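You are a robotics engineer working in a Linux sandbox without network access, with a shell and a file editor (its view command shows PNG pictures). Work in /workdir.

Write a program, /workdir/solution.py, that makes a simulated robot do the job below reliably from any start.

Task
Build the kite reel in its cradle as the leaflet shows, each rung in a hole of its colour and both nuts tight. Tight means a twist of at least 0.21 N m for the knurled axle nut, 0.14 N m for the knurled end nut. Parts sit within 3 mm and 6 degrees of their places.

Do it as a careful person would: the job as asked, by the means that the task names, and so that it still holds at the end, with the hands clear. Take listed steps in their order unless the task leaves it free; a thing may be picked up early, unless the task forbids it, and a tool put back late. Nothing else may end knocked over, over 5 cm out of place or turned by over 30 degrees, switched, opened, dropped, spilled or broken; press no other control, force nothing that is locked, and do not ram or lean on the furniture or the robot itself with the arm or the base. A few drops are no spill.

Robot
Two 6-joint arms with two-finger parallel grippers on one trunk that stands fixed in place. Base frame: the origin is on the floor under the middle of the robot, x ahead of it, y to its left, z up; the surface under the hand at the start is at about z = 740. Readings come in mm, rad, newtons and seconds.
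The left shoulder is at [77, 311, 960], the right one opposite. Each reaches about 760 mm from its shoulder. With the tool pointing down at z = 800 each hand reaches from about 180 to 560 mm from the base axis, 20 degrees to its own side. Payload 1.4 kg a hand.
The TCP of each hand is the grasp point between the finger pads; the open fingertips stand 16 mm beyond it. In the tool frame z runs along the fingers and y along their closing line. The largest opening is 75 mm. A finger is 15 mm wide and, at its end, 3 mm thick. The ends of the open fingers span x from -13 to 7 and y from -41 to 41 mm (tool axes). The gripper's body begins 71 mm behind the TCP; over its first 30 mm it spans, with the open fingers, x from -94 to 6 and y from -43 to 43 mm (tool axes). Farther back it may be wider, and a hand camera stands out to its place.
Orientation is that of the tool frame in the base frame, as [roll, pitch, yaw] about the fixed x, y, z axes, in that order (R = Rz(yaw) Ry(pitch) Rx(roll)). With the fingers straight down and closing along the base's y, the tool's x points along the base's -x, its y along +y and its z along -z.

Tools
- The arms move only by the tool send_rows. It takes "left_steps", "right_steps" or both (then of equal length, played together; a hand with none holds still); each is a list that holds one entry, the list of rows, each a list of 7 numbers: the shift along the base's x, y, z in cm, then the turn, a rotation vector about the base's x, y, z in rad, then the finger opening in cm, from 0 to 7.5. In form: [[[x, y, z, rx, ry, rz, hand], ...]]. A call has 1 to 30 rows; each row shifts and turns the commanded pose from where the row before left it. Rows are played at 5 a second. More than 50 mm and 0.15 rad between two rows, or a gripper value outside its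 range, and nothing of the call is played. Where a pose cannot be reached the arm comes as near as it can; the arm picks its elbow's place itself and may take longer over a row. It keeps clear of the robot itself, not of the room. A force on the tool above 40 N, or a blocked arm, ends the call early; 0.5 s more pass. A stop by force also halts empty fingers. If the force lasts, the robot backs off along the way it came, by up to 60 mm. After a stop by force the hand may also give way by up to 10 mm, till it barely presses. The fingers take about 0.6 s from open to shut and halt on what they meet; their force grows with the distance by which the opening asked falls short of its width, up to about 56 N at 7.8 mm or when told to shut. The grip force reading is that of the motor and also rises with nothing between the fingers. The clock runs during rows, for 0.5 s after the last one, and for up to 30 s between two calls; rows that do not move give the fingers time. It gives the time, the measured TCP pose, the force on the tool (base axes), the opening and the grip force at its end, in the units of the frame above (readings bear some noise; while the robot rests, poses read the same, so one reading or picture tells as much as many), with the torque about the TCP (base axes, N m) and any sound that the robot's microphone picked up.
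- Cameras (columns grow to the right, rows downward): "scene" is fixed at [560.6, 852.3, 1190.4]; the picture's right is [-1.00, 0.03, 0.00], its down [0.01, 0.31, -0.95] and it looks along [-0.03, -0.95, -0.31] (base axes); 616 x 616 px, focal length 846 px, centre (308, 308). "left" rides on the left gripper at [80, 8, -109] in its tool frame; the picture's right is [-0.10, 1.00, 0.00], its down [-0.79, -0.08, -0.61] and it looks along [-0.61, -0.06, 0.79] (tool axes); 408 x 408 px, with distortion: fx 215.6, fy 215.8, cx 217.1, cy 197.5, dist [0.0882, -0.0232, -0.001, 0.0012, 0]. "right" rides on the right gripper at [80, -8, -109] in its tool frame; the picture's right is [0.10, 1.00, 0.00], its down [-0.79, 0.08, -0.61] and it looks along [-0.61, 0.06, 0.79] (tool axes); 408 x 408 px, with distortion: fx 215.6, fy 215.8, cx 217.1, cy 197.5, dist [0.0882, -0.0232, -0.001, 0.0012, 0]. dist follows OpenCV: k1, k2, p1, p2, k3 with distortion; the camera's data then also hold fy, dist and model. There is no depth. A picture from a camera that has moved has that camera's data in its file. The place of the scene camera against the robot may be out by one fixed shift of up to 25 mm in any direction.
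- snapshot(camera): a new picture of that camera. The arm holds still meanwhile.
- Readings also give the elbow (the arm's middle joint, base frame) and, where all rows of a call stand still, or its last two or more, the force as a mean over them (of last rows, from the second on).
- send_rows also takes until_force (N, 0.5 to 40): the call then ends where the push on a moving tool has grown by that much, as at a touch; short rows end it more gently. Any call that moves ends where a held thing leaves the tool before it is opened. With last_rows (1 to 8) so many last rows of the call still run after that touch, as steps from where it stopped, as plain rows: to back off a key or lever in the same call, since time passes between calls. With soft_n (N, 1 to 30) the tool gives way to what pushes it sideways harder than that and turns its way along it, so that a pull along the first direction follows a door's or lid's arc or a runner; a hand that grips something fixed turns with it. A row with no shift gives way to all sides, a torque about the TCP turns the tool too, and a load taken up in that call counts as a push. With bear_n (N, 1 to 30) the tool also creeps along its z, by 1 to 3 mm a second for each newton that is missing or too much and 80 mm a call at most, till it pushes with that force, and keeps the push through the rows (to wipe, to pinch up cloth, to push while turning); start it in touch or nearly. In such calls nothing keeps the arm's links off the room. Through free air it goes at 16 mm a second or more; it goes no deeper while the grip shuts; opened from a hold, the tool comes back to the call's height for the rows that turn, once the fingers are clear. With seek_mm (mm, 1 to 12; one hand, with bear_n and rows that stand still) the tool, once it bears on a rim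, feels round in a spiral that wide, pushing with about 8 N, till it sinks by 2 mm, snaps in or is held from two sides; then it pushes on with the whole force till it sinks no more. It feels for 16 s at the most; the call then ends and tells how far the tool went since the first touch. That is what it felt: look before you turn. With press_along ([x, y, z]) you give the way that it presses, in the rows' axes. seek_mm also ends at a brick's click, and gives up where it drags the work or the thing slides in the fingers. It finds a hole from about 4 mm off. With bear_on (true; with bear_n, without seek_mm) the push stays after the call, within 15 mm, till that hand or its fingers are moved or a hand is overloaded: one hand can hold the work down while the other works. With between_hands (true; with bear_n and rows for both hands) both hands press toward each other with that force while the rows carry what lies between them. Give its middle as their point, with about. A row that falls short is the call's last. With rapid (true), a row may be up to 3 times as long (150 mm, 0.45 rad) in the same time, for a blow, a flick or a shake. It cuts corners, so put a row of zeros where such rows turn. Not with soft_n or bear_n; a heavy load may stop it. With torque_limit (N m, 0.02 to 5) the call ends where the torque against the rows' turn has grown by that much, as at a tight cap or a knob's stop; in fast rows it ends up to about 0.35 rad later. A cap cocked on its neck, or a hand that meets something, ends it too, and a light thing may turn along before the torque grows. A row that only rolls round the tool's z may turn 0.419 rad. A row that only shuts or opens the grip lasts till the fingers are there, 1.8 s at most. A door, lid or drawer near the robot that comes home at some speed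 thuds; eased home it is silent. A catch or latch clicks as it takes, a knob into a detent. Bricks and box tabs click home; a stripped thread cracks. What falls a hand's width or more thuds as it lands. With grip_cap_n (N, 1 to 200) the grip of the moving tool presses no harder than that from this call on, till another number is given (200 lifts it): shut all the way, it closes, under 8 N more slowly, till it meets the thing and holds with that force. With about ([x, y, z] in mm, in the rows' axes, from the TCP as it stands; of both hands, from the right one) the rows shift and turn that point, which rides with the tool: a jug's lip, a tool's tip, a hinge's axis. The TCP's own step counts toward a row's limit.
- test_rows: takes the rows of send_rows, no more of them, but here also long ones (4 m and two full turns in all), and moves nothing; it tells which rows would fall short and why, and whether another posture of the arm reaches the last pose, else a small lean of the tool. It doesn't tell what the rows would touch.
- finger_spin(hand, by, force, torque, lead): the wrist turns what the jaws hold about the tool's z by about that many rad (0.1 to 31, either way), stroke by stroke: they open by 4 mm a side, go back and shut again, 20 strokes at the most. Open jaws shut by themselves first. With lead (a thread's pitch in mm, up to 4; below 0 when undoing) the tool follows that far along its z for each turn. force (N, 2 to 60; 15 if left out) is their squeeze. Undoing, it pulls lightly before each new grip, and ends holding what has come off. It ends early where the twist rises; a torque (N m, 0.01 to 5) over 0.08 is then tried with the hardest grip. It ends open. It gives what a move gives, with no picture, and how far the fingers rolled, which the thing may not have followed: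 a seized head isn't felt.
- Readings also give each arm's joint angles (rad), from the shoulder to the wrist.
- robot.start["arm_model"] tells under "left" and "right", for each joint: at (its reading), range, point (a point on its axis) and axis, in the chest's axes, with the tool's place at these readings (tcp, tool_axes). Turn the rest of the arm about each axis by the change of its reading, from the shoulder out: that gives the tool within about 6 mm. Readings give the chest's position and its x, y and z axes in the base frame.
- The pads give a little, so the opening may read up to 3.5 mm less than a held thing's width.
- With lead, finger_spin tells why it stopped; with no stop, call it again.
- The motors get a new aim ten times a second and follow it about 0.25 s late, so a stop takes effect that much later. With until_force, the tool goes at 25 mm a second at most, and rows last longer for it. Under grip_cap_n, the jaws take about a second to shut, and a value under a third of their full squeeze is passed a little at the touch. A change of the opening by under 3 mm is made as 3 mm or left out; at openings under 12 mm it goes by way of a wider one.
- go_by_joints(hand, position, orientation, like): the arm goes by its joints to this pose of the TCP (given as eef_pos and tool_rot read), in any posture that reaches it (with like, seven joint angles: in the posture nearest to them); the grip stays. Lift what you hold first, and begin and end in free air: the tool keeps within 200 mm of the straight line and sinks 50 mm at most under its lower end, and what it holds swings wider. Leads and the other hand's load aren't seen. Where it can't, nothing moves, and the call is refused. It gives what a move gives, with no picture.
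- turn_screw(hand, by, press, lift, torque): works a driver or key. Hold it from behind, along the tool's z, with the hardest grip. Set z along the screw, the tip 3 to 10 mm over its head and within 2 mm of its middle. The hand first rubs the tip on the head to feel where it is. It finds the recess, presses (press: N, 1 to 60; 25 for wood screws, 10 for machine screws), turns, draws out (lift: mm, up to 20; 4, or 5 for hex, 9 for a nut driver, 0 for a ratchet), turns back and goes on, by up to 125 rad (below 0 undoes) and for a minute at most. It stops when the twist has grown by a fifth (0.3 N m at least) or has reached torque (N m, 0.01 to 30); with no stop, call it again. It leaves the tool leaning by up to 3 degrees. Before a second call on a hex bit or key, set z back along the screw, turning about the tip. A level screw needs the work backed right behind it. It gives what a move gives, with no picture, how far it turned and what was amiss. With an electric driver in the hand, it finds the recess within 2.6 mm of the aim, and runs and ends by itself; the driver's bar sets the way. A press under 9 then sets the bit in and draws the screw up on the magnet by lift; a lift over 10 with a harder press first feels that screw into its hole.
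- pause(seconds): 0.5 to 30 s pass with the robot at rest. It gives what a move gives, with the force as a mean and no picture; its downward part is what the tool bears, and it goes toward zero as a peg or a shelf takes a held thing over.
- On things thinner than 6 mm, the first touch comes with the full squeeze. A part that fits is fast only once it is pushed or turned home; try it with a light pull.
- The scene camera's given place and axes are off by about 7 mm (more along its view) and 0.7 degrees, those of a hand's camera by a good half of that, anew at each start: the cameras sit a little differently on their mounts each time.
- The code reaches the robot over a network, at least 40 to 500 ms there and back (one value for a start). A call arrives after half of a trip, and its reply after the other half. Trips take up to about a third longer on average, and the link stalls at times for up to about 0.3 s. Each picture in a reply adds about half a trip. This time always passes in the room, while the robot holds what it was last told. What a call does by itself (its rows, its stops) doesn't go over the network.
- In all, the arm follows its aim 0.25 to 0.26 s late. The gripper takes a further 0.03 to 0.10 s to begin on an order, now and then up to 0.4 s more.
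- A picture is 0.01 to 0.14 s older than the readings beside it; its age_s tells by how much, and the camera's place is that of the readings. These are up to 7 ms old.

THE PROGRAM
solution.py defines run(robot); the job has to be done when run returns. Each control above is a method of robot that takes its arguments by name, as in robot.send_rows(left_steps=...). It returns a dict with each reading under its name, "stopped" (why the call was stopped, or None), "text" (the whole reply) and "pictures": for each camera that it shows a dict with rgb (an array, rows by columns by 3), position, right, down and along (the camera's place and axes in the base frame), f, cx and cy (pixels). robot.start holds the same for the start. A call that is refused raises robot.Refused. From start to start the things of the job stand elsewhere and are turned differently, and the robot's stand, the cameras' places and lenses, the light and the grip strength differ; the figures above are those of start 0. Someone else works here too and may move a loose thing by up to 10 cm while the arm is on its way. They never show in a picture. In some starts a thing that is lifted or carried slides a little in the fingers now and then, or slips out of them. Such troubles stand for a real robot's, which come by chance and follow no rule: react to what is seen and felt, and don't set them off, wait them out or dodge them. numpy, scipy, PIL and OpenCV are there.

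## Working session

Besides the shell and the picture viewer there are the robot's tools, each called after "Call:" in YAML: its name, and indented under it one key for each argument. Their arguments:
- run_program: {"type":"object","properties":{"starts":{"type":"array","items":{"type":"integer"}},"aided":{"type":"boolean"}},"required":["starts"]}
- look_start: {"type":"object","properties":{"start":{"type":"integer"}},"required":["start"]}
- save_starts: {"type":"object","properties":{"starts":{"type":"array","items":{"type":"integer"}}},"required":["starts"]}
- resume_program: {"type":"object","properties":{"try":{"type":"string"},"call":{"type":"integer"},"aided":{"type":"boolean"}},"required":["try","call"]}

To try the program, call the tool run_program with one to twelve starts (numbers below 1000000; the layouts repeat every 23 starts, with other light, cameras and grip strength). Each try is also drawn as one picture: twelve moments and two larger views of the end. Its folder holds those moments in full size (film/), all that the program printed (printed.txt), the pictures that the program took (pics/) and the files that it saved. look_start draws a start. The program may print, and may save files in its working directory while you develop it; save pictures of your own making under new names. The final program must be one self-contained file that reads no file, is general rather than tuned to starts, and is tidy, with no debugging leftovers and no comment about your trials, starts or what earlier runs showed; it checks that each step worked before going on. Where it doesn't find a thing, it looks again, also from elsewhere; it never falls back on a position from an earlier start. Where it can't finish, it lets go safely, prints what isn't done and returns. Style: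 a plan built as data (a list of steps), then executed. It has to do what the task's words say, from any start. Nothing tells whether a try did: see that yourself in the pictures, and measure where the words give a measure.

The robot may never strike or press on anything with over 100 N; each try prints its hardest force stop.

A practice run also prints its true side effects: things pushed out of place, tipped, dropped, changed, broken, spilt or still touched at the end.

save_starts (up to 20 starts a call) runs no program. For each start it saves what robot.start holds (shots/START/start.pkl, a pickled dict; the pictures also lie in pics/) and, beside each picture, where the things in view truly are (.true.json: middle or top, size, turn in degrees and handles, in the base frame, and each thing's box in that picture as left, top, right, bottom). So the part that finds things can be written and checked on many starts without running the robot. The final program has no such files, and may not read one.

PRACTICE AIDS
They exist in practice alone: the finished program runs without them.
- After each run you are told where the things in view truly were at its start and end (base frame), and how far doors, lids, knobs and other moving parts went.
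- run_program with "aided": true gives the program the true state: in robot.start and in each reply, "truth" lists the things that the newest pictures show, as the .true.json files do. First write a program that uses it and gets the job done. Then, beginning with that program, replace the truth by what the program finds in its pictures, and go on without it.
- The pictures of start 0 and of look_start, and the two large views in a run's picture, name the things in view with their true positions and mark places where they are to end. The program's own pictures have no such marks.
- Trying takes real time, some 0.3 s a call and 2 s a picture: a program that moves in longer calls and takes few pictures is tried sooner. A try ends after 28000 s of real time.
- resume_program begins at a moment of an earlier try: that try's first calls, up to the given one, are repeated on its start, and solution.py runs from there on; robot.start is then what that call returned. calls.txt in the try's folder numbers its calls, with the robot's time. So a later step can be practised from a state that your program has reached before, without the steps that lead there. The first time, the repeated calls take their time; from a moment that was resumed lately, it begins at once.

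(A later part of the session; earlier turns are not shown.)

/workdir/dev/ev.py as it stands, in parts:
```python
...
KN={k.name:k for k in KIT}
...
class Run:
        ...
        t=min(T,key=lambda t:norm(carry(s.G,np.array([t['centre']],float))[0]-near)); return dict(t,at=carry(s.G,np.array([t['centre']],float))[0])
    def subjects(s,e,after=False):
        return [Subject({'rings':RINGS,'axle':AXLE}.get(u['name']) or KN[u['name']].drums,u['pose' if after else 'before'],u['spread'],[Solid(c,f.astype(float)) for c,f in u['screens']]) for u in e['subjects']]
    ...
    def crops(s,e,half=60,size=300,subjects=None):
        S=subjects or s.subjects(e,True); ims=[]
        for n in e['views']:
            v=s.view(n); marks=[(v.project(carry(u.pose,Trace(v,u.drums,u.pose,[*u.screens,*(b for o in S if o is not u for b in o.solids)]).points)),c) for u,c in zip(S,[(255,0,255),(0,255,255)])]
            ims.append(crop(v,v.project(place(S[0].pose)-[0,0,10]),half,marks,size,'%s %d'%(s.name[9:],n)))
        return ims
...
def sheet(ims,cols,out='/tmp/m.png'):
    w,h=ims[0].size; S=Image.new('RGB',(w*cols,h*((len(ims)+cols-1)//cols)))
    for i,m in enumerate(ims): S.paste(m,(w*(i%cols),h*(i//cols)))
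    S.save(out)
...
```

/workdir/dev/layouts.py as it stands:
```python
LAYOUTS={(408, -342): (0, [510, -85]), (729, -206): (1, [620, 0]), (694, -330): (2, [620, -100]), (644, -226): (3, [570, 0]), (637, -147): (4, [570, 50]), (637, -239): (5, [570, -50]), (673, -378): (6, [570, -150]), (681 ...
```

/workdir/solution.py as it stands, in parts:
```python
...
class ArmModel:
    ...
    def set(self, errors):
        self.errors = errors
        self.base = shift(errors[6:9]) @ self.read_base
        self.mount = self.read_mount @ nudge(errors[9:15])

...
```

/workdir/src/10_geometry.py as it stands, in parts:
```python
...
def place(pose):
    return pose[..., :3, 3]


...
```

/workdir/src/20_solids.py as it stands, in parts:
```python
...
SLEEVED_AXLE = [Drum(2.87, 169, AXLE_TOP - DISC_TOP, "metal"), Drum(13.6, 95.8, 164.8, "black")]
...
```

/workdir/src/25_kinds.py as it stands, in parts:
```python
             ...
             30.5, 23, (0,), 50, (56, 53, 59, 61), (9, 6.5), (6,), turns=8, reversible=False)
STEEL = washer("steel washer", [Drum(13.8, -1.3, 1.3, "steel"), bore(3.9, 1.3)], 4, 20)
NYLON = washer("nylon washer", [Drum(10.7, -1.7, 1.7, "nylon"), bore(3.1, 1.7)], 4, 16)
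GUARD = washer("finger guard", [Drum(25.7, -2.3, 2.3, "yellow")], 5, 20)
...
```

```bash
cd /workdir; for d in runs/024*; do echo "$d $(stat -c '%y' $d/solution.py | cut -c12-19) $(stat -c '%y' $d/calls.txt | cut -c12-19) $(stat -c '%s' $d/printed.txt 2>/dev/null)"; done 2>&1 | cut -c10-; cat > dev/brief.py <<'EOF'
__name__='x'; exec(open('/workdir/dev/ev.py').read())
def brief(name):
    r=Run(name); out=[]
    for e in r.ev:
        w=e['what']
        if w=='step': out.append(' %d:'%e['k']); looks=set()
        elif not out: continue
        elif w=='take': out.append(e['hand'][0])
        elif w=='fit' and e['fn']=='locate_load' and e['views'][0] not in looks: looks.add(e['views'][0]); out.append('.')
        elif w=='lower' and e['left']>1.1: out.append('%d'%round(e['left'])+',')
        elif w=='home': out.append('' if e['ok'] else 'X')
        elif w=='sits': out.append('' if e['ok'] else '[NOSIT]')
        elif w=='raise': out.append('[%s@%d]'%(e['fn'],e['n']))
        elif w=='stock': out.append('[stock]')
    print(name[4:],'L%d'%(r.start%23),''.join(out))
for pat in sys.argv[1:]:
    for d in sorted(glob.glob('/workdir/runs/%s*/ev.pkl'%pat)): brief(d.split('/')[-2])
EOF
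python dev/brief.py 024
```

```text
start39 21:21:23 00:00:00 1132
start41 21:21:21 00:00:00 1263
start44 21:21:55 00:00:00 1351
start46 21:21:24 00:00:00 586
not statx 'runs/024_start47/calls.txt': No such file or directory
start47 21:21:21  0
start49 21:21:55 00:00:00 1613
start51 21:21:56 00:00:00 50
start53 21:20:51 00:00:00 1493
start56 21:20:51 00:00:00 0
start58 21:21:56 00:00:00 50
start59 21:20:50 00:00:00 122
start61 21:20:49 00:00:00 50
start39 L16  0:l. 1:r.5,. 2:r.5,. 3:l... 4:l.. 5:l.. 6:l.4,. 7:l.. 8:l.5,. 9:r.36,31,16,8,3, 10:r. 11:r. 12: 13:l..84,3, 14:r. 15:r..12,11,11,X..13,12,13,X.12,13,13,X..13,12,12,X..13,13,13,X..13,14,13,X.12,13,13,X[put@668][set_down@669][set_down@669]
start41 L18  0:l..181,188,193,X...99,86,50,18,2, 1:r.. 2:r.. 3:l.10,. 4:r.. 5:r.. 6:r.. 7:r..4,. 8:r.. 9:r[watch@381][put@381][set_down@381][set_down@381]
start44 L21  0:r.86,51,2, 1:r.5,. 2:l.. 3:r.. 4:r.. 5:r.. 6:r.. 7:[take@286][stock]r.. 8:r.4,. 9:r[watch@383][put@383][set_down@383][set_down@383]
start46 L0  0:l.80, 1:r.. 2:l.3,. 3:r.4,. 4:r.4,. 5:r.. 6:r.. 7:l.. 8:l.. 9:r. 10:[take@384][stock][take@443][stock][stock][take@557][stock]
start49 L3  0:l. 1:l..5,. 2:r.[put@150][set_down@151][set_down@151]
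start51 L5  0:l.85,18,2, 1:r.. 2:l.. 3:r.4,. 4:r.. 5:r.. 6:r.4,. 7:l.3,. 8:r... 9:r. 10:r.9, 11:r.3,1, 12: 13:l.88,87, 14:l.. 15:r.. 16:r.. 17:
start53 L7  0:l.84, 1:l..[put@120][set_down@121][set_down@121]
start58 L12  0:r.176,85, 1:l..5,. 2:r.. 3:l.. 4:r.4,. 5:l.. 6:r.. 7:l... 8:l.. 9:r..35, 10:r.. 11:r.. 12: 13:l.86,87,86,X.86, 14:l.81,2, 15:r..12, 16:r... 17:
start59 L13  0:l.. 1:r.. 2:r.5,. 3:l... 4:r.4,. 5:l.4,. 6:r.5,. 7:l.4,. 8:l.4,. 9:r..35,8,3, 10:r. 11:r.2, 12: 13:l. 14:l.. 15:r.. 16:[take@609][stock]r..4,4,4,.X.4,. 17:
start61 L15  0:r.. 1:r.. 2:r.5,. 3:l.. 4:r.. 5:l.. 6:r.. 7:l.. 8:l.. 9:r.... 10:l.52,19,8,3, 11:r.3, 12: 13:l. 14:l.2, 15:r.. 16:r... 17:
```

```bash
cd /workdir; cat > /tmp/c.py <<'EOF'
__name__='x'; exec(open('/workdir/dev/ev.py').read())
ims=[]
r=Run('024_start46'); E=[e for e in r.ev if e['what']=='fit' and e['subjects'][0]['name']=='steel washer']
ims+=r.crops(E[0],50,250)+r.crops(E[-1],50,250)
r=Run('024_start39'); E=[e for e in r.ev if e['what']=='fit' and e['fn']=='locate_load' and e['subjects'][0]['name']=='nylon washer']
KN['nylon washer']=NYLON
def fix(e):
    S=r.subjects(dict(e,subjects=[e['subjects'][0],dict(e['subjects'][1],name='axle')]),True); S[1].drums=SLEEVED_AXLE; return S
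for i in (1,2,-1): ims+=r.crops(E[i],40,250,fix(E[i]))
sheet(ims,4)
for e in Run('024_start46').ev:
    if e['what']=='stock': print([(n,place(p).round().tolist()) for n,p,f in e['parts'] if 'washer' in n])
EOF
python /tmp/c.py
```

```text
[('nylon washer', [267.0, -217.0, 757.0]), ('steel washer', [343.0, -150.0, 757.0])]
[('nylon washer', [345.0, -152.0, 754.0]), ('steel washer', [267.0, -217.0, 757.0])]
[('nylon washer', [346.0, -151.0, 756.0]), ('steel washer', [273.0, -215.0, 746.0])]
[('steel washer', [345.0, -150.0, 757.0]), ('nylon washer', [270.0, -213.0, 757.0])]
[('nylon washer', [345.0, -151.0, 757.0])]
```

View /tmp/m.png

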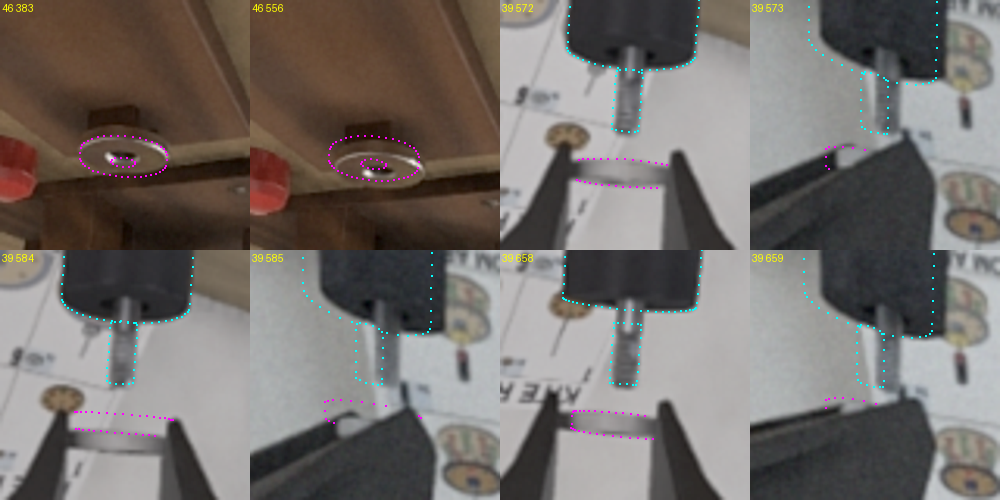

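```bash
cd /workdir; ls; wc -l src/*; cat src/00_head.py src/10_geometry.py src/20_solids.py src/25_kinds.py
```

```text
dev
pics
runs
shots
solution.py
src
start0
tools
   15 src/00_head.py
  151 src/10_geometry.py
  135 src/20_solids.py
   67 src/25_kinds.py
   97 src/30_vision.py
  222 src/35_fit.py
  185 src/40_find.py
  247 src/50_arm.py
  174 src/60_survey.py
  112 src/70_grips.py
  300 src/75_handling.py
   83 src/80_plan.py
   38 src/90_run.py
 1826 total
"""Builds the kite reel in its cradle."""
from contextlib import suppress
from dataclasses import dataclass
from itertools import islice, product

import cv2
import numpy as np
from numpy import radians as rad
from numpy.linalg import norm
from scipy.optimize import least_squares
from scipy.sparse.csgraph import dijkstra
from scipy.spatial import ConvexHull
from scipy.spatial.transform import Rotation


# ----------------------------------------------------------------------------
# Frames (4x4, may be stacked) and the arm's kinematics
# ----------------------------------------------------------------------------
X, Y, Z = 0, 1, 2
SIDE = {"left": 1.0, "right": -1.0}
UPPER_ARM, FOREARM, WRIST, ELBOW_BEND = 264.0, 252.3, 73.9, 0.24
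TCP_FROM_WRIST = np.array([44.0, 0.0, 166.4])
JOINT_LOW = np.array([-2.5, -1.535, -0.205, -1.535, -1.535, -2.059])
JOINT_HIGH = np.array([2.5, 2.059, 2.814, 1.535, 1.535, 2.059])
SWING_BACKLASH = rad(0.09)


def turn(axis, angle):
    angle = np.asarray(angle, float)
    i, j = (axis + 1) % 3, (axis + 2) % 3
    m = np.zeros(angle.shape + (4, 4))
    m[..., axis, axis] = m[..., 3, 3] = 1.0
    m[..., i, i] = m[..., j, j] = np.cos(angle)
    m[..., j, i] = np.sin(angle)
    m[..., i, j] = -m[..., j, i]
    return m


def shift(*xyz):
    """A translation, given as one vector or as x, y, z."""
    v = np.asarray(xyz[0], float) if len(xyz) == 1 else np.stack(np.broadcast_arrays(*xyz), -1)
    m = np.tile(np.eye(4), v.shape[:-1] + (1, 1))
    m[..., :3, 3] = v
    return m


def nudge(six):
    """A small change of pose: three shifts and a rotation vector."""
    m = shift(six[:3])
    m[:3, :3] = cv2.Rodrigues(np.array(six[3:], float))[0]
    return m


def inverse(pose):
    return np.linalg.inv(pose)


def place(pose):
    return pose[..., :3, 3]


def carry(pose, points):
    return points @ np.swapaxes(pose[..., :3, :3], -1, -2) + pose[..., None, :3, 3]


def rotation_between(a, b):
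    return Rotation.from_matrix(b[:3, :3] @ a[:3, :3].T).as_rotvec()


def tilt_of(pose):
    return np.arccos(np.clip(pose[2, 2], -1, 1))


def yaw_of(pose):
    return np.arctan2(pose[1, 0], pose[0, 0])


def unit(v):
    return v / np.maximum(norm(v, axis=-1, keepdims=True), 1e-9)


def circle(radius, z=0.0, count=24):
    a = np.arange(count) * 2 * np.pi / count
    return np.stack([radius * np.cos(a), radius * np.sin(a), np.full(count, float(z))], 1)


def leaning(heading, tilt, roll=0.0):
    """Fingers down, then swung by tilt toward heading, the camera underneath."""
    return turn(Z, heading) @ turn(Y, np.pi - np.asarray(tilt)) @ turn(Z, roll)


def drawn(tool, back, up):
    """The tool drawn back along its fingers and raised."""
    return shift(np.array([0, 0, up]) - back * tool[..., :3, 2]) @ tool


def links(q):
    """Frames of elbow, forearm end, wrist and tool, from the arm's base."""
    q = np.moveaxis(np.asarray(q, float), -1, 0)
    elbow = turn(Z, q[0]) @ shift(20, 0, 0) @ turn(Y, q[1]) @ shift(0, 0, UPPER_ARM)
    forearm = elbow @ turn(Y, q[2]) @ shift(0, 0, FOREARM)
    wrist = forearm @ turn(Y, q[3] + ELBOW_BEND) @ shift(0, 0, WRIST)
    return elbow, forearm, wrist, wrist @ turn(X, q[4]) @ turn(Z, q[5]) @ shift(TCP_FROM_WRIST)


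def joints(tool):
    """Joint angles for tool poses given from the arm's base, and the reach to spare."""
    w = place(tool @ shift(-TCP_FROM_WRIST))
    swing = np.arctan2(w[..., 1], w[..., 0])
    m = turn(Z, -swing) @ tool
    pitch = np.arctan2(m[..., 0, 2], m[..., 2, 2]) % (2 * np.pi)
    out = np.hypot(w[..., 0], w[..., 1]) - 20 - WRIST * np.sin(pitch)
    up = w[..., 2] - WRIST * np.cos(pitch)
    far = np.hypot(out, up)
    bend = np.arccos(np.clip((far**2 - UPPER_ARM**2 - FOREARM**2) / (2 * UPPER_ARM * FOREARM), -1, 1))
    lean = np.arctan2(out, up) - np.arctan2(FOREARM * np.sin(bend), UPPER_ARM + FOREARM * np.cos(bend))
    q = [swing, lean, bend, pitch - lean - bend - ELBOW_BEND,
         -np.arcsin(np.clip(m[..., 1, 2], -1, 1)), np.arctan2(m[..., 1, 0], m[..., 1, 1])]
    return np.stack(q, -1), UPPER_ARM + FOREARM - far


class ArmModel:
    """How the readings of one arm relate to where its tool and camera truly are."""

    # Joint zeros, base shift, camera mount and how much the joints sag.
    EXPECTED = np.r_[rad([0, -0.45, -0.3, 0.5, 0, 0]), np.zeros(9), rad(1)]
    SPREAD = np.r_[rad([1, 0.5, 0.5, 3.5, 2.5, 3.5]), [20, 10, 5], [3, 3, 6], rad([0.35] * 3), rad(0.25)]

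    def __init__(self, hand):
        self.read_base = shift(60, 300 * SIDE[hand], 960)
        self.read_mount = np.eye(4)
        self.wood = USUAL_WOOD
        self.set(self.EXPECTED)

    def set(self, errors):
        self.errors = errors
        self.base = shift(errors[6:9]) @ self.read_base
        self.mount = self.read_mount @ nudge(errors[9:15])

    def joint_error(self, q):
        _, lean, bend, nod, wag, roll = np.moveaxis(q, -1, 0)
        out, down = np.sin(lean + bend + nod + ELBOW_BEND), np.cos(lean + bend + nod + ELBOW_BEND)
        sag = [0 * lean,
               0.44 * np.sin(lean) + 0.27 * np.sin(lean + bend) + 0.09 * out * np.cos(wag),
               0.18 * np.sin(lean + bend) + 0.21 * out * np.cos(wag),
               0.23 * out * np.cos(wag) + 0.50 * down * np.cos(roll),
               0.18 * down * np.sin(wag) - 0.39 * down * np.sin(roll),
               0.57 * down * np.sin(wag) * np.cos(roll) - 0.22 * out * np.sin(roll)]
        return self.errors[:6] + self.errors[15] * np.stack(sag, -1)

    def true_joints(self, read_tool):
        q = joints(inverse(self.read_base) @ read_tool)[0]
        return q + self.joint_error(q)

    def read_tool(self, q):
        return self.read_base @ links(q - self.joint_error(q - self.errors[:6]))[3]

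    def tool(self, q):
        return self.base @ links(q)[3]

    def solve(self, tool, spare=2.0):
        """True joint angles for tool poses, and whether the arm can take them."""
        q, reach = joints(inverse(self.base) @ tool)
        read = q - self.errors[:6]
        inside = (read > JOINT_LOW + 0.05) & (read < JOINT_HIGH - 0.05)
        return q, inside.all(-1) & (reach > spare)


# ----------------------------------------------------------------------------
# Shapes of the kit and of the hands
# ----------------------------------------------------------------------------
BENCH = 740.0
DISC_TOP = BENCH + 52.7
PIN_TOP = BENCH + 110.0
AXLE_SHOULDER = BENCH + 138.0
AXLE_TOP = BENCH + 233.7
HOLE_CIRCLE = 52.0
HOLES = circle(HOLE_CIRCLE, count=8)
HOLE_COLOURS = ["red", "green"] * 4


class Solid:
    """A convex body, kept as its corners and its faces."""

    def __init__(self, corners, faces=None):
        self.corners = np.asarray(corners, float)
        self.faces = np.unique(ConvexHull(self.corners).equations.round(6), axis=0) if faces is None else faces

    def at(self, pose):
        return Solid(carry(pose, self.corners), self.faces @ inverse(pose))

    def distance(self, points):
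        return (points @ self.faces[:, :3].T + self.faces[:, 3]).max(-1)

    def hides(self, points, eye, margin):
        """Which points lie behind this body, grown by margin, as seen from eye."""
        start = self.faces[:, :3] @ eye + self.faces[:, 3] - margin
        rate = (points - eye) @ self.faces[:, :3].T
        share = -start / np.where(np.abs(rate) < 1e-9, 1e-9, rate)
        enter = np.where(rate < 0, share, 0).max(-1)
        leave = np.where(rate < 0, 1, share).min(-1)
        return enter < np.minimum(leave, 1)


@dataclass
class Drum:
    """A round piece of a thing, about the thing's z; flat where low equals high, not looked for without paint."""
    radius: float
    low: float
    high: float
    paint: str
    centre: tuple = (0.0, 0.0, 0.0)

    def __post_init__(self):
        self.middle = np.add(self.centre, [0, 0, (self.low + self.high) / 2])
        ends = [circle(self.radius, z, 12) + self.centre for z in (self.low, self.high)]
        self.solid = Solid(np.vstack(ends)) if self.high > self.low else None

    def skin(self, step=6.0):
        """Points all over the side and the ends."""
        rings = [(self.radius, z) for z in np.linspace(self.low, self.high, int((self.high - self.low) / step) + 2)]
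        rings += [(r, z) for r in np.arange(self.radius - 1.5 * step, 2, -1.5 * step) for z in (self.low, self.high)]
        return np.vstack([circle(r, z, int(6.3 * r / step) + 2) for r, z in rings]) + self.centre

    def shows_outline(self, eye, pixel):
        return self.paint and (self.solid or self.radius * unit(eye - self.middle)[2] > 1.2 * pixel)

    def outline(self, eye, step):
        """Points along the outline as seen from eye, and the outline's direction there."""
        eye = eye - self.centre
        facing = np.arctan2(eye[1], eye[0])
        half = np.arccos(min(self.radius / norm(eye[:2]), 1.0))
        points, along = [], []
        for z, side in ((self.high, 1), (self.low, -1))[:2 if self.solid else 1]:
            first, last = (half, 2 * np.pi - half) if (eye[2] - z) * side > 0 else (-half, half)
            first, last = (first, last) if self.solid else (0, 2 * np.pi)
            a = facing + spread(first, last, min(step / self.radius, 0.5))
            points.append(np.c_[self.radius * np.cos(a), self.radius * np.sin(a), 0 * a + z])
            along.append(np.c_[-np.sin(a), np.cos(a), 0 * a])
        for a in (facing - half, facing + half) if self.solid else ():
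            z = spread(self.low, self.high, step)
            points.append(np.c_[0 * z + self.radius * np.cos(a), 0 * z + self.radius * np.sin(a), z])
            along.append(np.tile([0.0, 0.0, 1.0], (len(z), 1)))
        return np.vstack(points) + self.centre, np.vstack(along)


class Wire:
    """An outline given as a chain of points round a middle."""
    solid = None

    def __init__(self, chain, middle, paint):
        self.chain, self.middle, self.paint = np.asarray(chain, float), np.asarray(middle, float), paint

    def shows_outline(self, eye, pixel):
        return True

    def outline(self, eye, step):
        pieces = [(a + np.outer(spread(0, 1, 0.5 * step / norm(b - a)), b - a), unit(b - a))
                  for a, b in zip(self.chain, self.chain[1:])]
        return np.vstack([p for p, _ in pieces]), np.vstack([0 * p + along for p, along in pieces])


def spread(first, last, step):
    count = max(1, int(round((last - first) / step)))
    return first + (np.arange(count) + 0.5) * (last - first) / count


def slab(profile, half_width, middle=0.0):
    """A solid from its (x, z) profile in the tool frame."""
    return Solid([(x, middle + y, z) for x, z in profile for y in (-half_width, half_width)])


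FINGER = Solid([(x, y, z) for x, z, thick in ((7.3, 14.8, 3), (-5, 16, 3), (-13, 12, 4), (7.3, -16, 10), (7.3, -46, 21),
                                              (7.3, -71, 25), (-92, -71, 25)) for y in (0, thick)])
PALM = slab([(6, -71), (-94, -71), (-94, -101), (6, -101)], 44)
MOTOR = slab([(-12, -101), (-76, -101), (-76, -200), (-12, -200)], 33)
CAMERA = {hand: slab([(100.5, -123), (88, -105), (70, -118), (83, -136)], 13, 8 * s) for hand, s in SIDE.items()}
CAMERA_ROD = {hand: slab([(86, -112), (86, -128), (-14, -152), (-14, -134)], 8, 6 * s) for hand, s in SIDE.items()}
CAMERA_SQUINT = rad(52.4)


def hand_solids(hand, gap):
    """The two fingers, then the rest of the hand, in the tool frame."""
    finger = FINGER.at(shift(0, gap / 2, 0))
    return [finger, finger.at(np.diag([1.0, -1, 1, 1])), PALM, MOTOR, CAMERA[hand], CAMERA_ROD[hand]]


FINGER_EDGE = np.array([(-26, 0, -14.5), (-12, 0, 6.2), (-2.8, 0, 15.4), (7.3, 0.15, 14.8), (7.3, 2.57, 14.8),
                        (7.3, 3.95, 8), (7.3, 5.9, -4), (7.3, 9.45, -18)])


def finger_edges(gap):
    """The ends of both fingers as their own camera sees them, in the tool frame."""
    return [Wire((FINGER_EDGE + [0, gap / 2, 0]) * [1, s, 1], (3, s * (gap / 2 + 1.5), -5), "dark") for s in (1, -1)]


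RINGS = [Drum(11.0, 0, 0, colour, hole) for hole, colour in zip(HOLES, HOLE_COLOURS)]
DISC = Drum(75.0, -40, 0, None)
AXLE = [Drum(2.87, 97, AXLE_TOP - DISC_TOP, "metal")]
SLEEVED_AXLE = [Drum(2.87, 169, AXLE_TOP - DISC_TOP, "metal"), Drum(13.6, 95.8, 164.8, "black")]
REEL_POINTS = np.vstack([DISC.skin(9), Drum(4.0, 0, AXLE_TOP - DISC_TOP, None).skin(5)])


@dataclass(eq=False)
class Kind:
    """A kind of part, about its middle, and the ways to grip it, the liked ones first.

    Tilts are the fingers' angle to the part's axis, bites how far they reach down from its top,
    and leads how far the axis lies ahead of the TCP."""
    name: str
    drums: list
    width: float
    height: float
    rests: tuple
    squeeze: float
    tilts: tuple
    bites: tuple
    leads: tuple
    turns: int = 72
    reversible: bool = True

    def __post_init__(self):
        self.radius = max(drum.radius for drum in self.drums)
        self.paint = self.drums[0].paint
        self.skin = np.vstack([drum.skin() for drum in self.drums if drum.solid])


def bore(radius, z, centre=(0.0, 0.0, 0.0)):
    return Drum(radius, z, z, "dark", centre)


def rung(colour):
    drums = [Drum(6.9, -24.3, 24.3, colour), Drum(3.9, 24.3, 33, "pale"), Drum(3.9, -33, -24.3, "pale")]
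    return Kind(colour + " rung", drums, 13.5, 67, (8,), 42, (58, 52, 64, 70), (29,), (2, 7, 11.5))


def washer(name, drums, height, squeeze):
    return Kind(name, drums, 2 * drums[0].radius, height, (15, 8, 0), squeeze, (52, 56, 46, 60), (8, 5.5, 3.5), (7,))


RUNGS = {colour: rung(colour) for colour in ("red", "green")}
HUB = Kind("hub tube", [Drum(10.8, -24.6, 24.6, "pale")], 21.5, 50, (0, 8), 20, (59, 63, 67, 71), (29, 21, 14), (3, 7, 11))
CHEEK = Kind("top cheek", [Drum(15.4, -2, 11.3, "blue"), Drum(75, -11.5, -2, None), Drum(70.3, -2, -2, "blue"),
                           *(bore(3.9, -2, hole) for hole in HOLES)],
             30.5, 23, (0,), 50, (56, 53, 59, 61), (9, 6.5), (6,), turns=8, reversible=False)
STEEL = washer("steel washer", [Drum(13.8, -1.3, 1.3, "steel"), bore(3.9, 1.3)], 4, 20)
NYLON = washer("nylon washer", [Drum(10.7, -1.7, 1.7, "nylon"), bore(3.1, 1.7)], 4, 16)
GUARD = washer("finger guard", [Drum(25.7, -2.3, 2.3, "yellow")], 5, 20)
SLEEVE = Kind("rubber sleeve", [Drum(13.6, -34.5, 34.5, "black")], 26.5, 70, (0, 8), 15,
              (60, 65, 70, 75), (45, 32, 21, 14), (4, 8, 12))
AXLE_NUT = Kind("axle nut", [Drum(14.6, -4.5, 6.2, "brass"), Drum(8.5, -7, -4.5, None), bore(4, 6.2)], 29, 14, (0, 8), 28,
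                (52, 55, 46, 58), (10, 7.5, 5), (7,))
END_NUT = Kind("end nut", [Drum(13.5, -9, 7, "red")], 26.5, 19, (0, 8), 22, (52, 55, 46, 58), (15, 12, 9.5), (7,), reversible=False)
KIT = {CHEEK: 1, GUARD: 1, SLEEVE: 1, RUNGS["red"]: 4, RUNGS["green"]: 4, AXLE_NUT: 1, END_NUT: 1, HUB: 1, NYLON: 1, STEEL: 1}


@dataclass(eq=False)
class Part:
    """One part of the kit and where it was last seen."""
    kind: Kind
    pose: np.ndarray
    fitted: bool = False

    def solids(self, pose=None):
        return [drum.solid.at(self.pose if pose is None else pose) for drum in self.kind.drums if drum.solid]

    def points(self):
        return carry(self.pose, self.kind.skin)
```

```bash
cd /workdir; cat src/30_vision.py src/35_fit.py
```

```text
# ----------------------------------------------------------------------------
# Pictures
# ----------------------------------------------------------------------------
# Bounds on log green, log red/green and log blue/green, all against the wood of the bottom cheek, and their softness.
PAINTS = {
    "red": ((-2.4, 0.4, 0.3), (0.40, 3.0, 0.22), (-0.25, 0.45, 0.15)),
    "green": ((-1.8, 0.4, 0.3), (-3.0, -0.36, 0.18), (-0.7, 0.10, 0.12)),
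    "blue": ((-2.2, 0.4, 0.3), (-3.0, -0.35, 0.15), (0.60, 3.0, 0.20)),
    "yellow": ((-0.8, 1.2, 0.5), (-0.12, 0.15, 0.10), (-3.0, -0.55, 0.35)),
    "brass": ((-1.6, 0.8, 0.5), (-0.05, 0.30, 0.10), (-3.0, -0.35, 0.25)),
    "pale": ((-0.6, 0.8, 0.5), (-0.08, 0.06, 0.07), (-0.25, 0.00, 0.11)),
    "steel": ((-0.8, 0.8, 0.6), (-0.27, -0.13, 0.08), (0.28, 0.50, 0.10)),
    "metal": ((-1.5, 0.8, 0.6), (-0.27, -0.08, 0.08), (0.20, 0.50, 0.12)),
    "nylon": ((0.1, 1.4, 0.8), (-0.27, -0.13, 0.08), (0.28, 0.50, 0.10)),
    "black": ((-3.0, -0.70, 0.35), (-0.30, -0.09, 0.08), (0.25, 0.60, 0.10)),
    "dark": ((-4.0, -0.70, 0.80), (-3.0, 3.0, 1.0), (-3.0, 3.0, 1.0)),
    "board": ((-1.6, -0.40, 0.20), (0.06, 0.35, 0.06), (0.0, 0.30, 0.10)),
}
USUAL_WOOD = np.array([130.0, 100.0, 63.5])


def lookup(image, pixels):
    flat = pixels.reshape(-1, 2).astype(np.float32)
    rows = np.resize(flat, (len(flat) // 1024 + 1, 1024, 2))
    found = cv2.remap(image, rows, None, cv2.INTER_LINEAR, borderMode=cv2.BORDER_REPLICATE)
    return found.reshape((-1,) + image.shape[2:])[:len(flat)].reshape(pixels.shape[:-1] + image.shape[2:])


def camera_pose(picture):
    pose = shift(picture["position"])
    axes = np.array([picture["right"], picture["down"], picture["along"]], float).T
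    pose[:3, :3] = Rotation.from_matrix(axes).as_matrix()
    return pose


class View:
    """One picture of a hand's camera."""

    def __init__(self, picture, model, hand, gap, slack):
        self.model, self.hand, self.gap, self.slack = model, hand, gap, slack
        self.colour = cv2.GaussianBlur(np.asarray(picture["rgb"], np.float32), (0, 0), 0.7)
        self.focal = np.array([picture["f"], picture["fy"]])
        self.middle = np.array([picture["cx"], picture["cy"]])
        self.lens = np.array(picture["dist"], float)
        self.read_camera = camera_pose(picture)
        self.locate()

    def locate(self):
        self.q = self.model.true_joints(self.read_camera @ inverse(self.model.read_mount)) + self.slack
        self.tool = self.model.tool(self.q)
        self.camera = self.tool @ self.model.mount
        self.own_hand = [solid.at(self.tool) for solid in hand_solids(self.hand, self.gap)[:4]]
        self.paints = {}

    def project(self, points, camera=None):
        camera = self.camera if camera is None else camera
        local = (points - place(camera)) @ camera[:3, :3]
        flat = local[..., :2] / np.maximum(local[..., 2:], 1e-3)
        k1, k2, p1, p2, k3 = self.lens
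        x, y = flat[..., 0], flat[..., 1]
        r2 = np.minimum(x * x + y * y, 2.6)
        gain = 1 + r2 * (k1 + r2 * (k2 + r2 * k3))
        bent = [x * gain + 2 * p1 * x * y + p2 * (r2 + 2 * x * x), y * gain + 2 * p2 * x * y + p1 * (r2 + 2 * y * y)]
        return np.stack(bent, -1) * self.focal + self.middle

    def on_level(self, pixels, z):
        """Where the pixels' rays meet the level z."""
        flat = cv2.undistortPoints(((pixels - self.middle) / self.focal)[:, None], np.eye(3), self.lens)[:, 0]
        rays = np.c_[flat, np.ones(len(flat))] @ self.camera[:3, :3].T
        return place(self.camera) + rays * (z - self.camera[2, 3]) / np.minimum(rays[:, 2:], -1e-3)

    def inside(self, pixels, border=3):
        return ((pixels > border) & (pixels < np.array(self.colour.shape[1::-1]) - 1 - border)).all(-1)

    def shows(self, points, screens=()):
        """Which points lie in the picture and are hidden neither by the hand nor by the screens."""
        ahead = carry(inverse(self.camera), points)
        seen = (ahead[:, 2] > 0.55 * norm(ahead, axis=-1)) & self.inside(self.project(points))
        for solid in self.own_hand + list(screens):
            seen[seen] = ~solid.hides(points[seen], place(self.camera), 1.0)
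        return seen

    def paint(self, name):
        """How much each pixel looks like that paint, from 0 to 1."""
        if name not in self.paints:
            red, green, blue = np.moveaxis(np.log(self.colour / self.model.wood.astype(np.float32) + 0.06), -1, 0)
            self.paints[name] = np.prod([np.clip(1 - np.maximum(low - value, value - high) / soft, 0, 1) for value, (low, high, soft)
                                         in zip((green, red - green, blue - green), PAINTS[name])], axis=0)
        return self.paints[name]

    def edge_strength(self, pixels, outward, paint):
        """The contrast across each pixel, and how much it looks like the border of that paint."""
        contrast = norm(lookup(self.colour, pixels + 0.7 * outward) - lookup(self.colour, pixels - 0.7 * outward), axis=-1)
        within, without = (lookup(self.paint(paint), pixels + s * outward) for s in (-1.7, 1.7))
        return contrast, contrast / (contrast + 8) * np.maximum(within - 0.6 * without, 0)


# ----------------------------------------------------------------------------
# Fitting the outlines of known things to pictures
# ----------------------------------------------------------------------------
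JOINT_PLAY = rad([0.06, 0.04, 0.04, 0.06, 0.12, 0.12])


class Trace:
    """The outline of a thing in one view, as far as it is not hidden."""

    def __init__(self, view, drums, pose, screens=(), step_px=2.5):
        self.view = view
        eye = carry(inverse(pose), place(view.camera)[None])[0]
        points, outward, paints = [np.zeros((0, 3))], [np.zeros((0, 2))], []
        for drum in drums:
            pixel = norm(eye - drum.middle) / view.focal[0]
            if not drum.shows_outline(eye, pixel):
                continue
            local, along = drum.outline(eye, step_px * pixel)
            world = carry(pose, local)
            pixels = view.project(world)
            across = unit(view.project(carry(pose, local + 0.1 * along)) - pixels) @ [[0, 1], [-1, 0]]
            across *= np.sign((across * (pixels - view.project(carry(pose, drum.middle[None])))).sum(1))[:, None]
            seen = view.inside(pixels) if isinstance(drum, Wire) else view.shows(world, screens)
            for other in drums:
                if other is not drum and other.solid:
                    seen &= ~other.solid.hides(local, eye, -0.3)
            points.append(local[seen])
            outward.append(across[seen])
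            paints += [drum.paint] * seen.sum()
        self.points, self.outward, self.paints = np.vstack(points), np.vstack(outward), np.array(paints)
        self.edges, self.weight = np.zeros((len(paints), 2)), np.zeros(len(paints))

    def strength(self, pixels):
        """Contrast and border likeness for pixels shaped (..., points, 2)."""
        contrast, score = np.zeros((2,) + pixels.shape[:-1])
        for paint in set(self.paints):
            mine = self.paints == paint
            contrast[..., mine], score[..., mine] = self.view.edge_strength(pixels[..., mine, :], self.outward[mine], paint)
        return contrast, score * self.view.inside(pixels)

    def best_slide(self, pixels, reach):
        """The shift in the picture that lays the outline best on what is seen."""
        steps = np.arange(-reach, reach + 0.1)
        slides = np.stack(np.meshgrid(steps, steps), -1).reshape(-1, 1, 2)
        score = self.strength(pixels + slides)[1].sum(-1) * (1 - 0.2 * (slides[:, 0] ** 2).sum(-1) / reach**2)
        return slides[score.argmax()]

    def snap(self, pixels, reach):
        """Finds the edge next to each outline point, to a fraction of a pixel."""
        steps = np.arange(-reach - 1, reach + 1.1, 0.5)
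        contrast, score = self.strength(pixels + steps[:, None, None] * self.outward)
        before, here, after = contrast[:-2], contrast[1:-1], contrast[2:]
        score = score[1:-1] * ((here >= before) & (here > after)) / (1 + 0.5 * (steps[1:-1, None] / reach) ** 2)
        best = score.argmax(0), np.arange(len(pixels))
        offset = 0.25 * (before - after)[best] / np.minimum((before - 2 * here + after)[best], -1e-6)
        self.edges = pixels + (steps[1:-1][best[0]] + np.clip(offset, -0.5, 0.5))[:, None] * self.outward
        self.weight = np.clip(4 * score[best] - 0.2, 0, 1)

    def misfit(self, pixels):
        return ((pixels - self.edges) * self.outward).sum(-1)


def ring_blobs(view):
    """Middles of the red and green patches of a picture, with 0 for red and 1 for green."""
    blobs = []
    for kind, paint in enumerate(("red", "green")):
        mask = (view.paint(paint) > 0.5).astype(np.uint8)
        for contour in cv2.findContours(mask, cv2.RETR_EXTERNAL, cv2.CHAIN_APPROX_NONE)[0]:
            m = cv2.moments(cv2.convexHull(contour))
            if 15 < m["m00"] < 2500:
                blobs.append((m["m10"] / m["m00"], m["m01"] / m["m00"], kind))
    return np.array(blobs).reshape(-1, 3)


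def guess_disc(view):
    """The pose of the bottom cheek from its wreath of coloured rings, or None."""
    blobs = ring_blobs(view)
    if len(blobs) < 5:
        return None
    spots = view.on_level(blobs[:, :2], DISC_TOP) @ [1, 1j, 0]
    holes = HOLES @ [1, 1j, 0]
    wrong = 99 * (np.arange(8)[:, None] % 2 != blobs[:, 2])
    best = (3.5, None, None, None)
    for i, j in np.argwhere(np.abs(spots[:, None] - spots) < 125):
        first = int(blobs[i, 2])
        for second in range(first + 1, first + 4):
            scale = (spots[j] - spots[i]) / (holes[second] - holes[first])
            if second % 2 == blobs[j, 2] and 0.8 < abs(scale) < 1.25:
                wreath = spots[i] + scale * (holes - holes[first])
                miss = np.abs(wreath[:, None] - spots) + wrong
                score = np.maximum(1 - miss.min(1) / 12, 0).sum()
                if score > best[0]:
                    best = (score, miss, wreath.mean(), np.angle(scale))
    _, miss, middle, yaw = best
    if miss is None:
        return None
    rough = shift(middle.real, middle.imag, DISC_TOP) @ turn(Z, yaw)
    hit = miss.min(1) < 10
    seen = blobs[miss.argmin(1)[hit], :2]
    fitted = least_squares(lambda x: np.r_[(view.project(carry(rough @ nudge(x), HOLES[hit])) - seen).ravel(), 5 * x[3:]],
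                           np.zeros(6), loss="soft_l1")
    return rough @ nudge(fitted.x)


def lay_on(view, drums, pose, slide=0):
    """The pose at which an outline lies on the edges of one view, or None if it finds too few."""
    for reach in (3, 2, 1.5):
        trace = Trace(view, drums, pose)
        if len(trace.points) < 40:
            return None
        pixels = view.project(carry(pose, trace.points))
        trace.snap(pixels + (trace.best_slide(pixels, slide) if slide else 0), reach)
        scale, slide = np.array([10, 10, 10, 0.1, 0.1, 0.1]), 0

        def misfit(x):
            return np.r_[trace.weight * trace.misfit(view.project(carry(pose @ nudge(x * scale), trace.points))), 0.2 * x]

        fitted = least_squares(misfit, least_squares(misfit, np.zeros(6)).x, loss="cauchy", f_scale=0.4)
        pose = pose @ nudge(fitted.x * scale)
    return pose if np.mean((trace.weight > 0.5) & (np.abs(fitted.fun[:-6]) < 0.6)) > 0.6 else None


def sight_disc(view):
    """The pose of the bottom cheek as this one view shows it, or None."""
    pose = guess_disc(view)
    return None if pose is None else lay_on(view, RINGS, pose)


def sight_fingers(view):
    """The two fingertips in the tool frame, and their pixels; None if they don't stand out."""
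    edges = finger_edges(view.gap)
    poses = [lay_on(view, [edge], view.tool, slide=22) for edge in edges]
    if any(pose is None for pose in poses):
        return None
    tips = np.array([edge.chain[3] for edge in edges])
    return tips, np.vstack([view.project(carry(pose, tip[None])) for pose, tip in zip(poses, tips)])


def calibrate(model, disc, rings, tips, loose):
    """Fits an arm's errors to (view, pixels) of the rings and (view, points, pixels) of its fingertips.

    Returns the disc's pose, refitted if it is loose, and how far the rings of each view remain off, in pixels."""
    read = np.array([view.read_camera for view, _ in rings]) @ inverse(model.read_mount)
    count, slack = len(model.SPREAD), np.array([view.slack for view, _ in rings])

    def moved(x):
        return disc @ shift(100 * x[-3] * loose, 100 * x[-2] * loose, 0) @ turn(Z, 0.3 * x[-1] * loose)

    def misfit(x):
        model.set(model.EXPECTED + x[:count] * model.SPREAD)
        cameras = model.tool(model.true_joints(read) + slack + x[count:-3].reshape(-1, 6) * JOINT_PLAY) @ model.mount
        holes = carry(moved(x), HOLES)
        off = [view.project(holes, camera) - pixels for (view, pixels), camera in zip(rings, cameras)]
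        off += [view.project(points, model.mount) - pixels for view, points, pixels in tips]
        return np.r_[np.concatenate(off).ravel() / 0.2, x]

    start = np.r_[(model.errors - model.EXPECTED) / model.SPREAD, np.zeros(6 * len(rings) + 3)]
    fitted = least_squares(misfit, start, method="lm").x
    return moved(fitted), misfit(fitted)[:16 * len(rings)].reshape(-1, 16).std(1) * 0.2


@dataclass
class Subject:
    """A thing to be fitted: its drums, its pose, and how far each of the pose's six numbers may be off."""
    drums: list
    pose: np.ndarray
    spread: np.ndarray
    screens: list = ()
    support: list = ()

    @property
    def solids(self):
        return [drum.solid.at(self.pose) for drum in self.drums if drum.solid]


def leeway(across, along, tilt, spin=1e-3):
    return np.diag([across, across, along, *rad([tilt, tilt, spin])])


CAMERA_PLAY = np.r_[1.0, 1.0, 1.0, rad([0.17] * 3)]


def fit_poses(views, subjects, slide=6, anchored=True):
    """Moves the subjects until their outlines lie on the edges of all views.

    If anchored, the first view sets the frame; the other cameras may be off a little. Each subject's
    support becomes, for each view, the number of outline points that show and the share that found an edge."""
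    starts, count = [subject.pose for subject in subjects], 6 * len(subjects)
    x = np.zeros(count + 6 * len(views))

    def poses(x):
        cameras = [view.camera @ nudge(off * CAMERA_PLAY * (k > 0 or not anchored))
                   for k, (view, off) in enumerate(zip(views, x[count:].reshape(-1, 6)))]
        return [start @ nudge(s.spread @ off) for s, start, off in zip(subjects, starts, x.reshape(-1, 6))], cameras

    def outlines(x):
        things, cameras = poses(x)
        return [trace.view.project(carry(things[i], trace.points), cameras[k]) for i, k, trace in traces]

    def misfit(x):
        off = [trace.weight * trace.misfit(pixels) for (_, _, trace), pixels in zip(traces, outlines(x))]
        return np.concatenate(off + [np.zeros(0)])

    for reach in (2.5, 2.0, 1.5):
        traces = [(i, k, Trace(view, s.drums, s.pose, [*s.screens, *(b for o in subjects if o is not s for b in o.solids)]))
                  for i, s in enumerate(subjects) for k, view in enumerate(views)]
        traces = [entry for entry in traces if len(entry[2].points) > 5]
        for (_, _, trace), pixels in zip(traces, outlines(x)):
            trace.snap(pixels + (trace.best_slide(pixels, slide) if slide and reach > 2 else 0), reach)
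        for softness in (20.0, 1.2, 0.6) if reach > 2 else (0.6, 0.5):
            off = misfit(x)
            slopes = np.stack([(misfit(x + 1e-3 * step) - off) / 1e-3 for step in np.eye(len(x))], -1)
            weighted = slopes.T / (1 + (off / softness) ** 2)
            x = x - np.linalg.solve(weighted @ slopes + 0.5 * np.eye(len(x)), weighted @ off + 0.5 * x)
        for subject, pose in zip(subjects, poses(x)[0]):
            subject.pose = pose
    for subject in subjects:
        subject.support = np.zeros((len(views), 2))
    for (i, k, trace), pixels in zip(traces, outlines(x)):
        subjects[i].support[k] = len(pixels), np.mean(trace.weight / (1 + (trace.misfit(pixels) / 0.9) ** 4))
```

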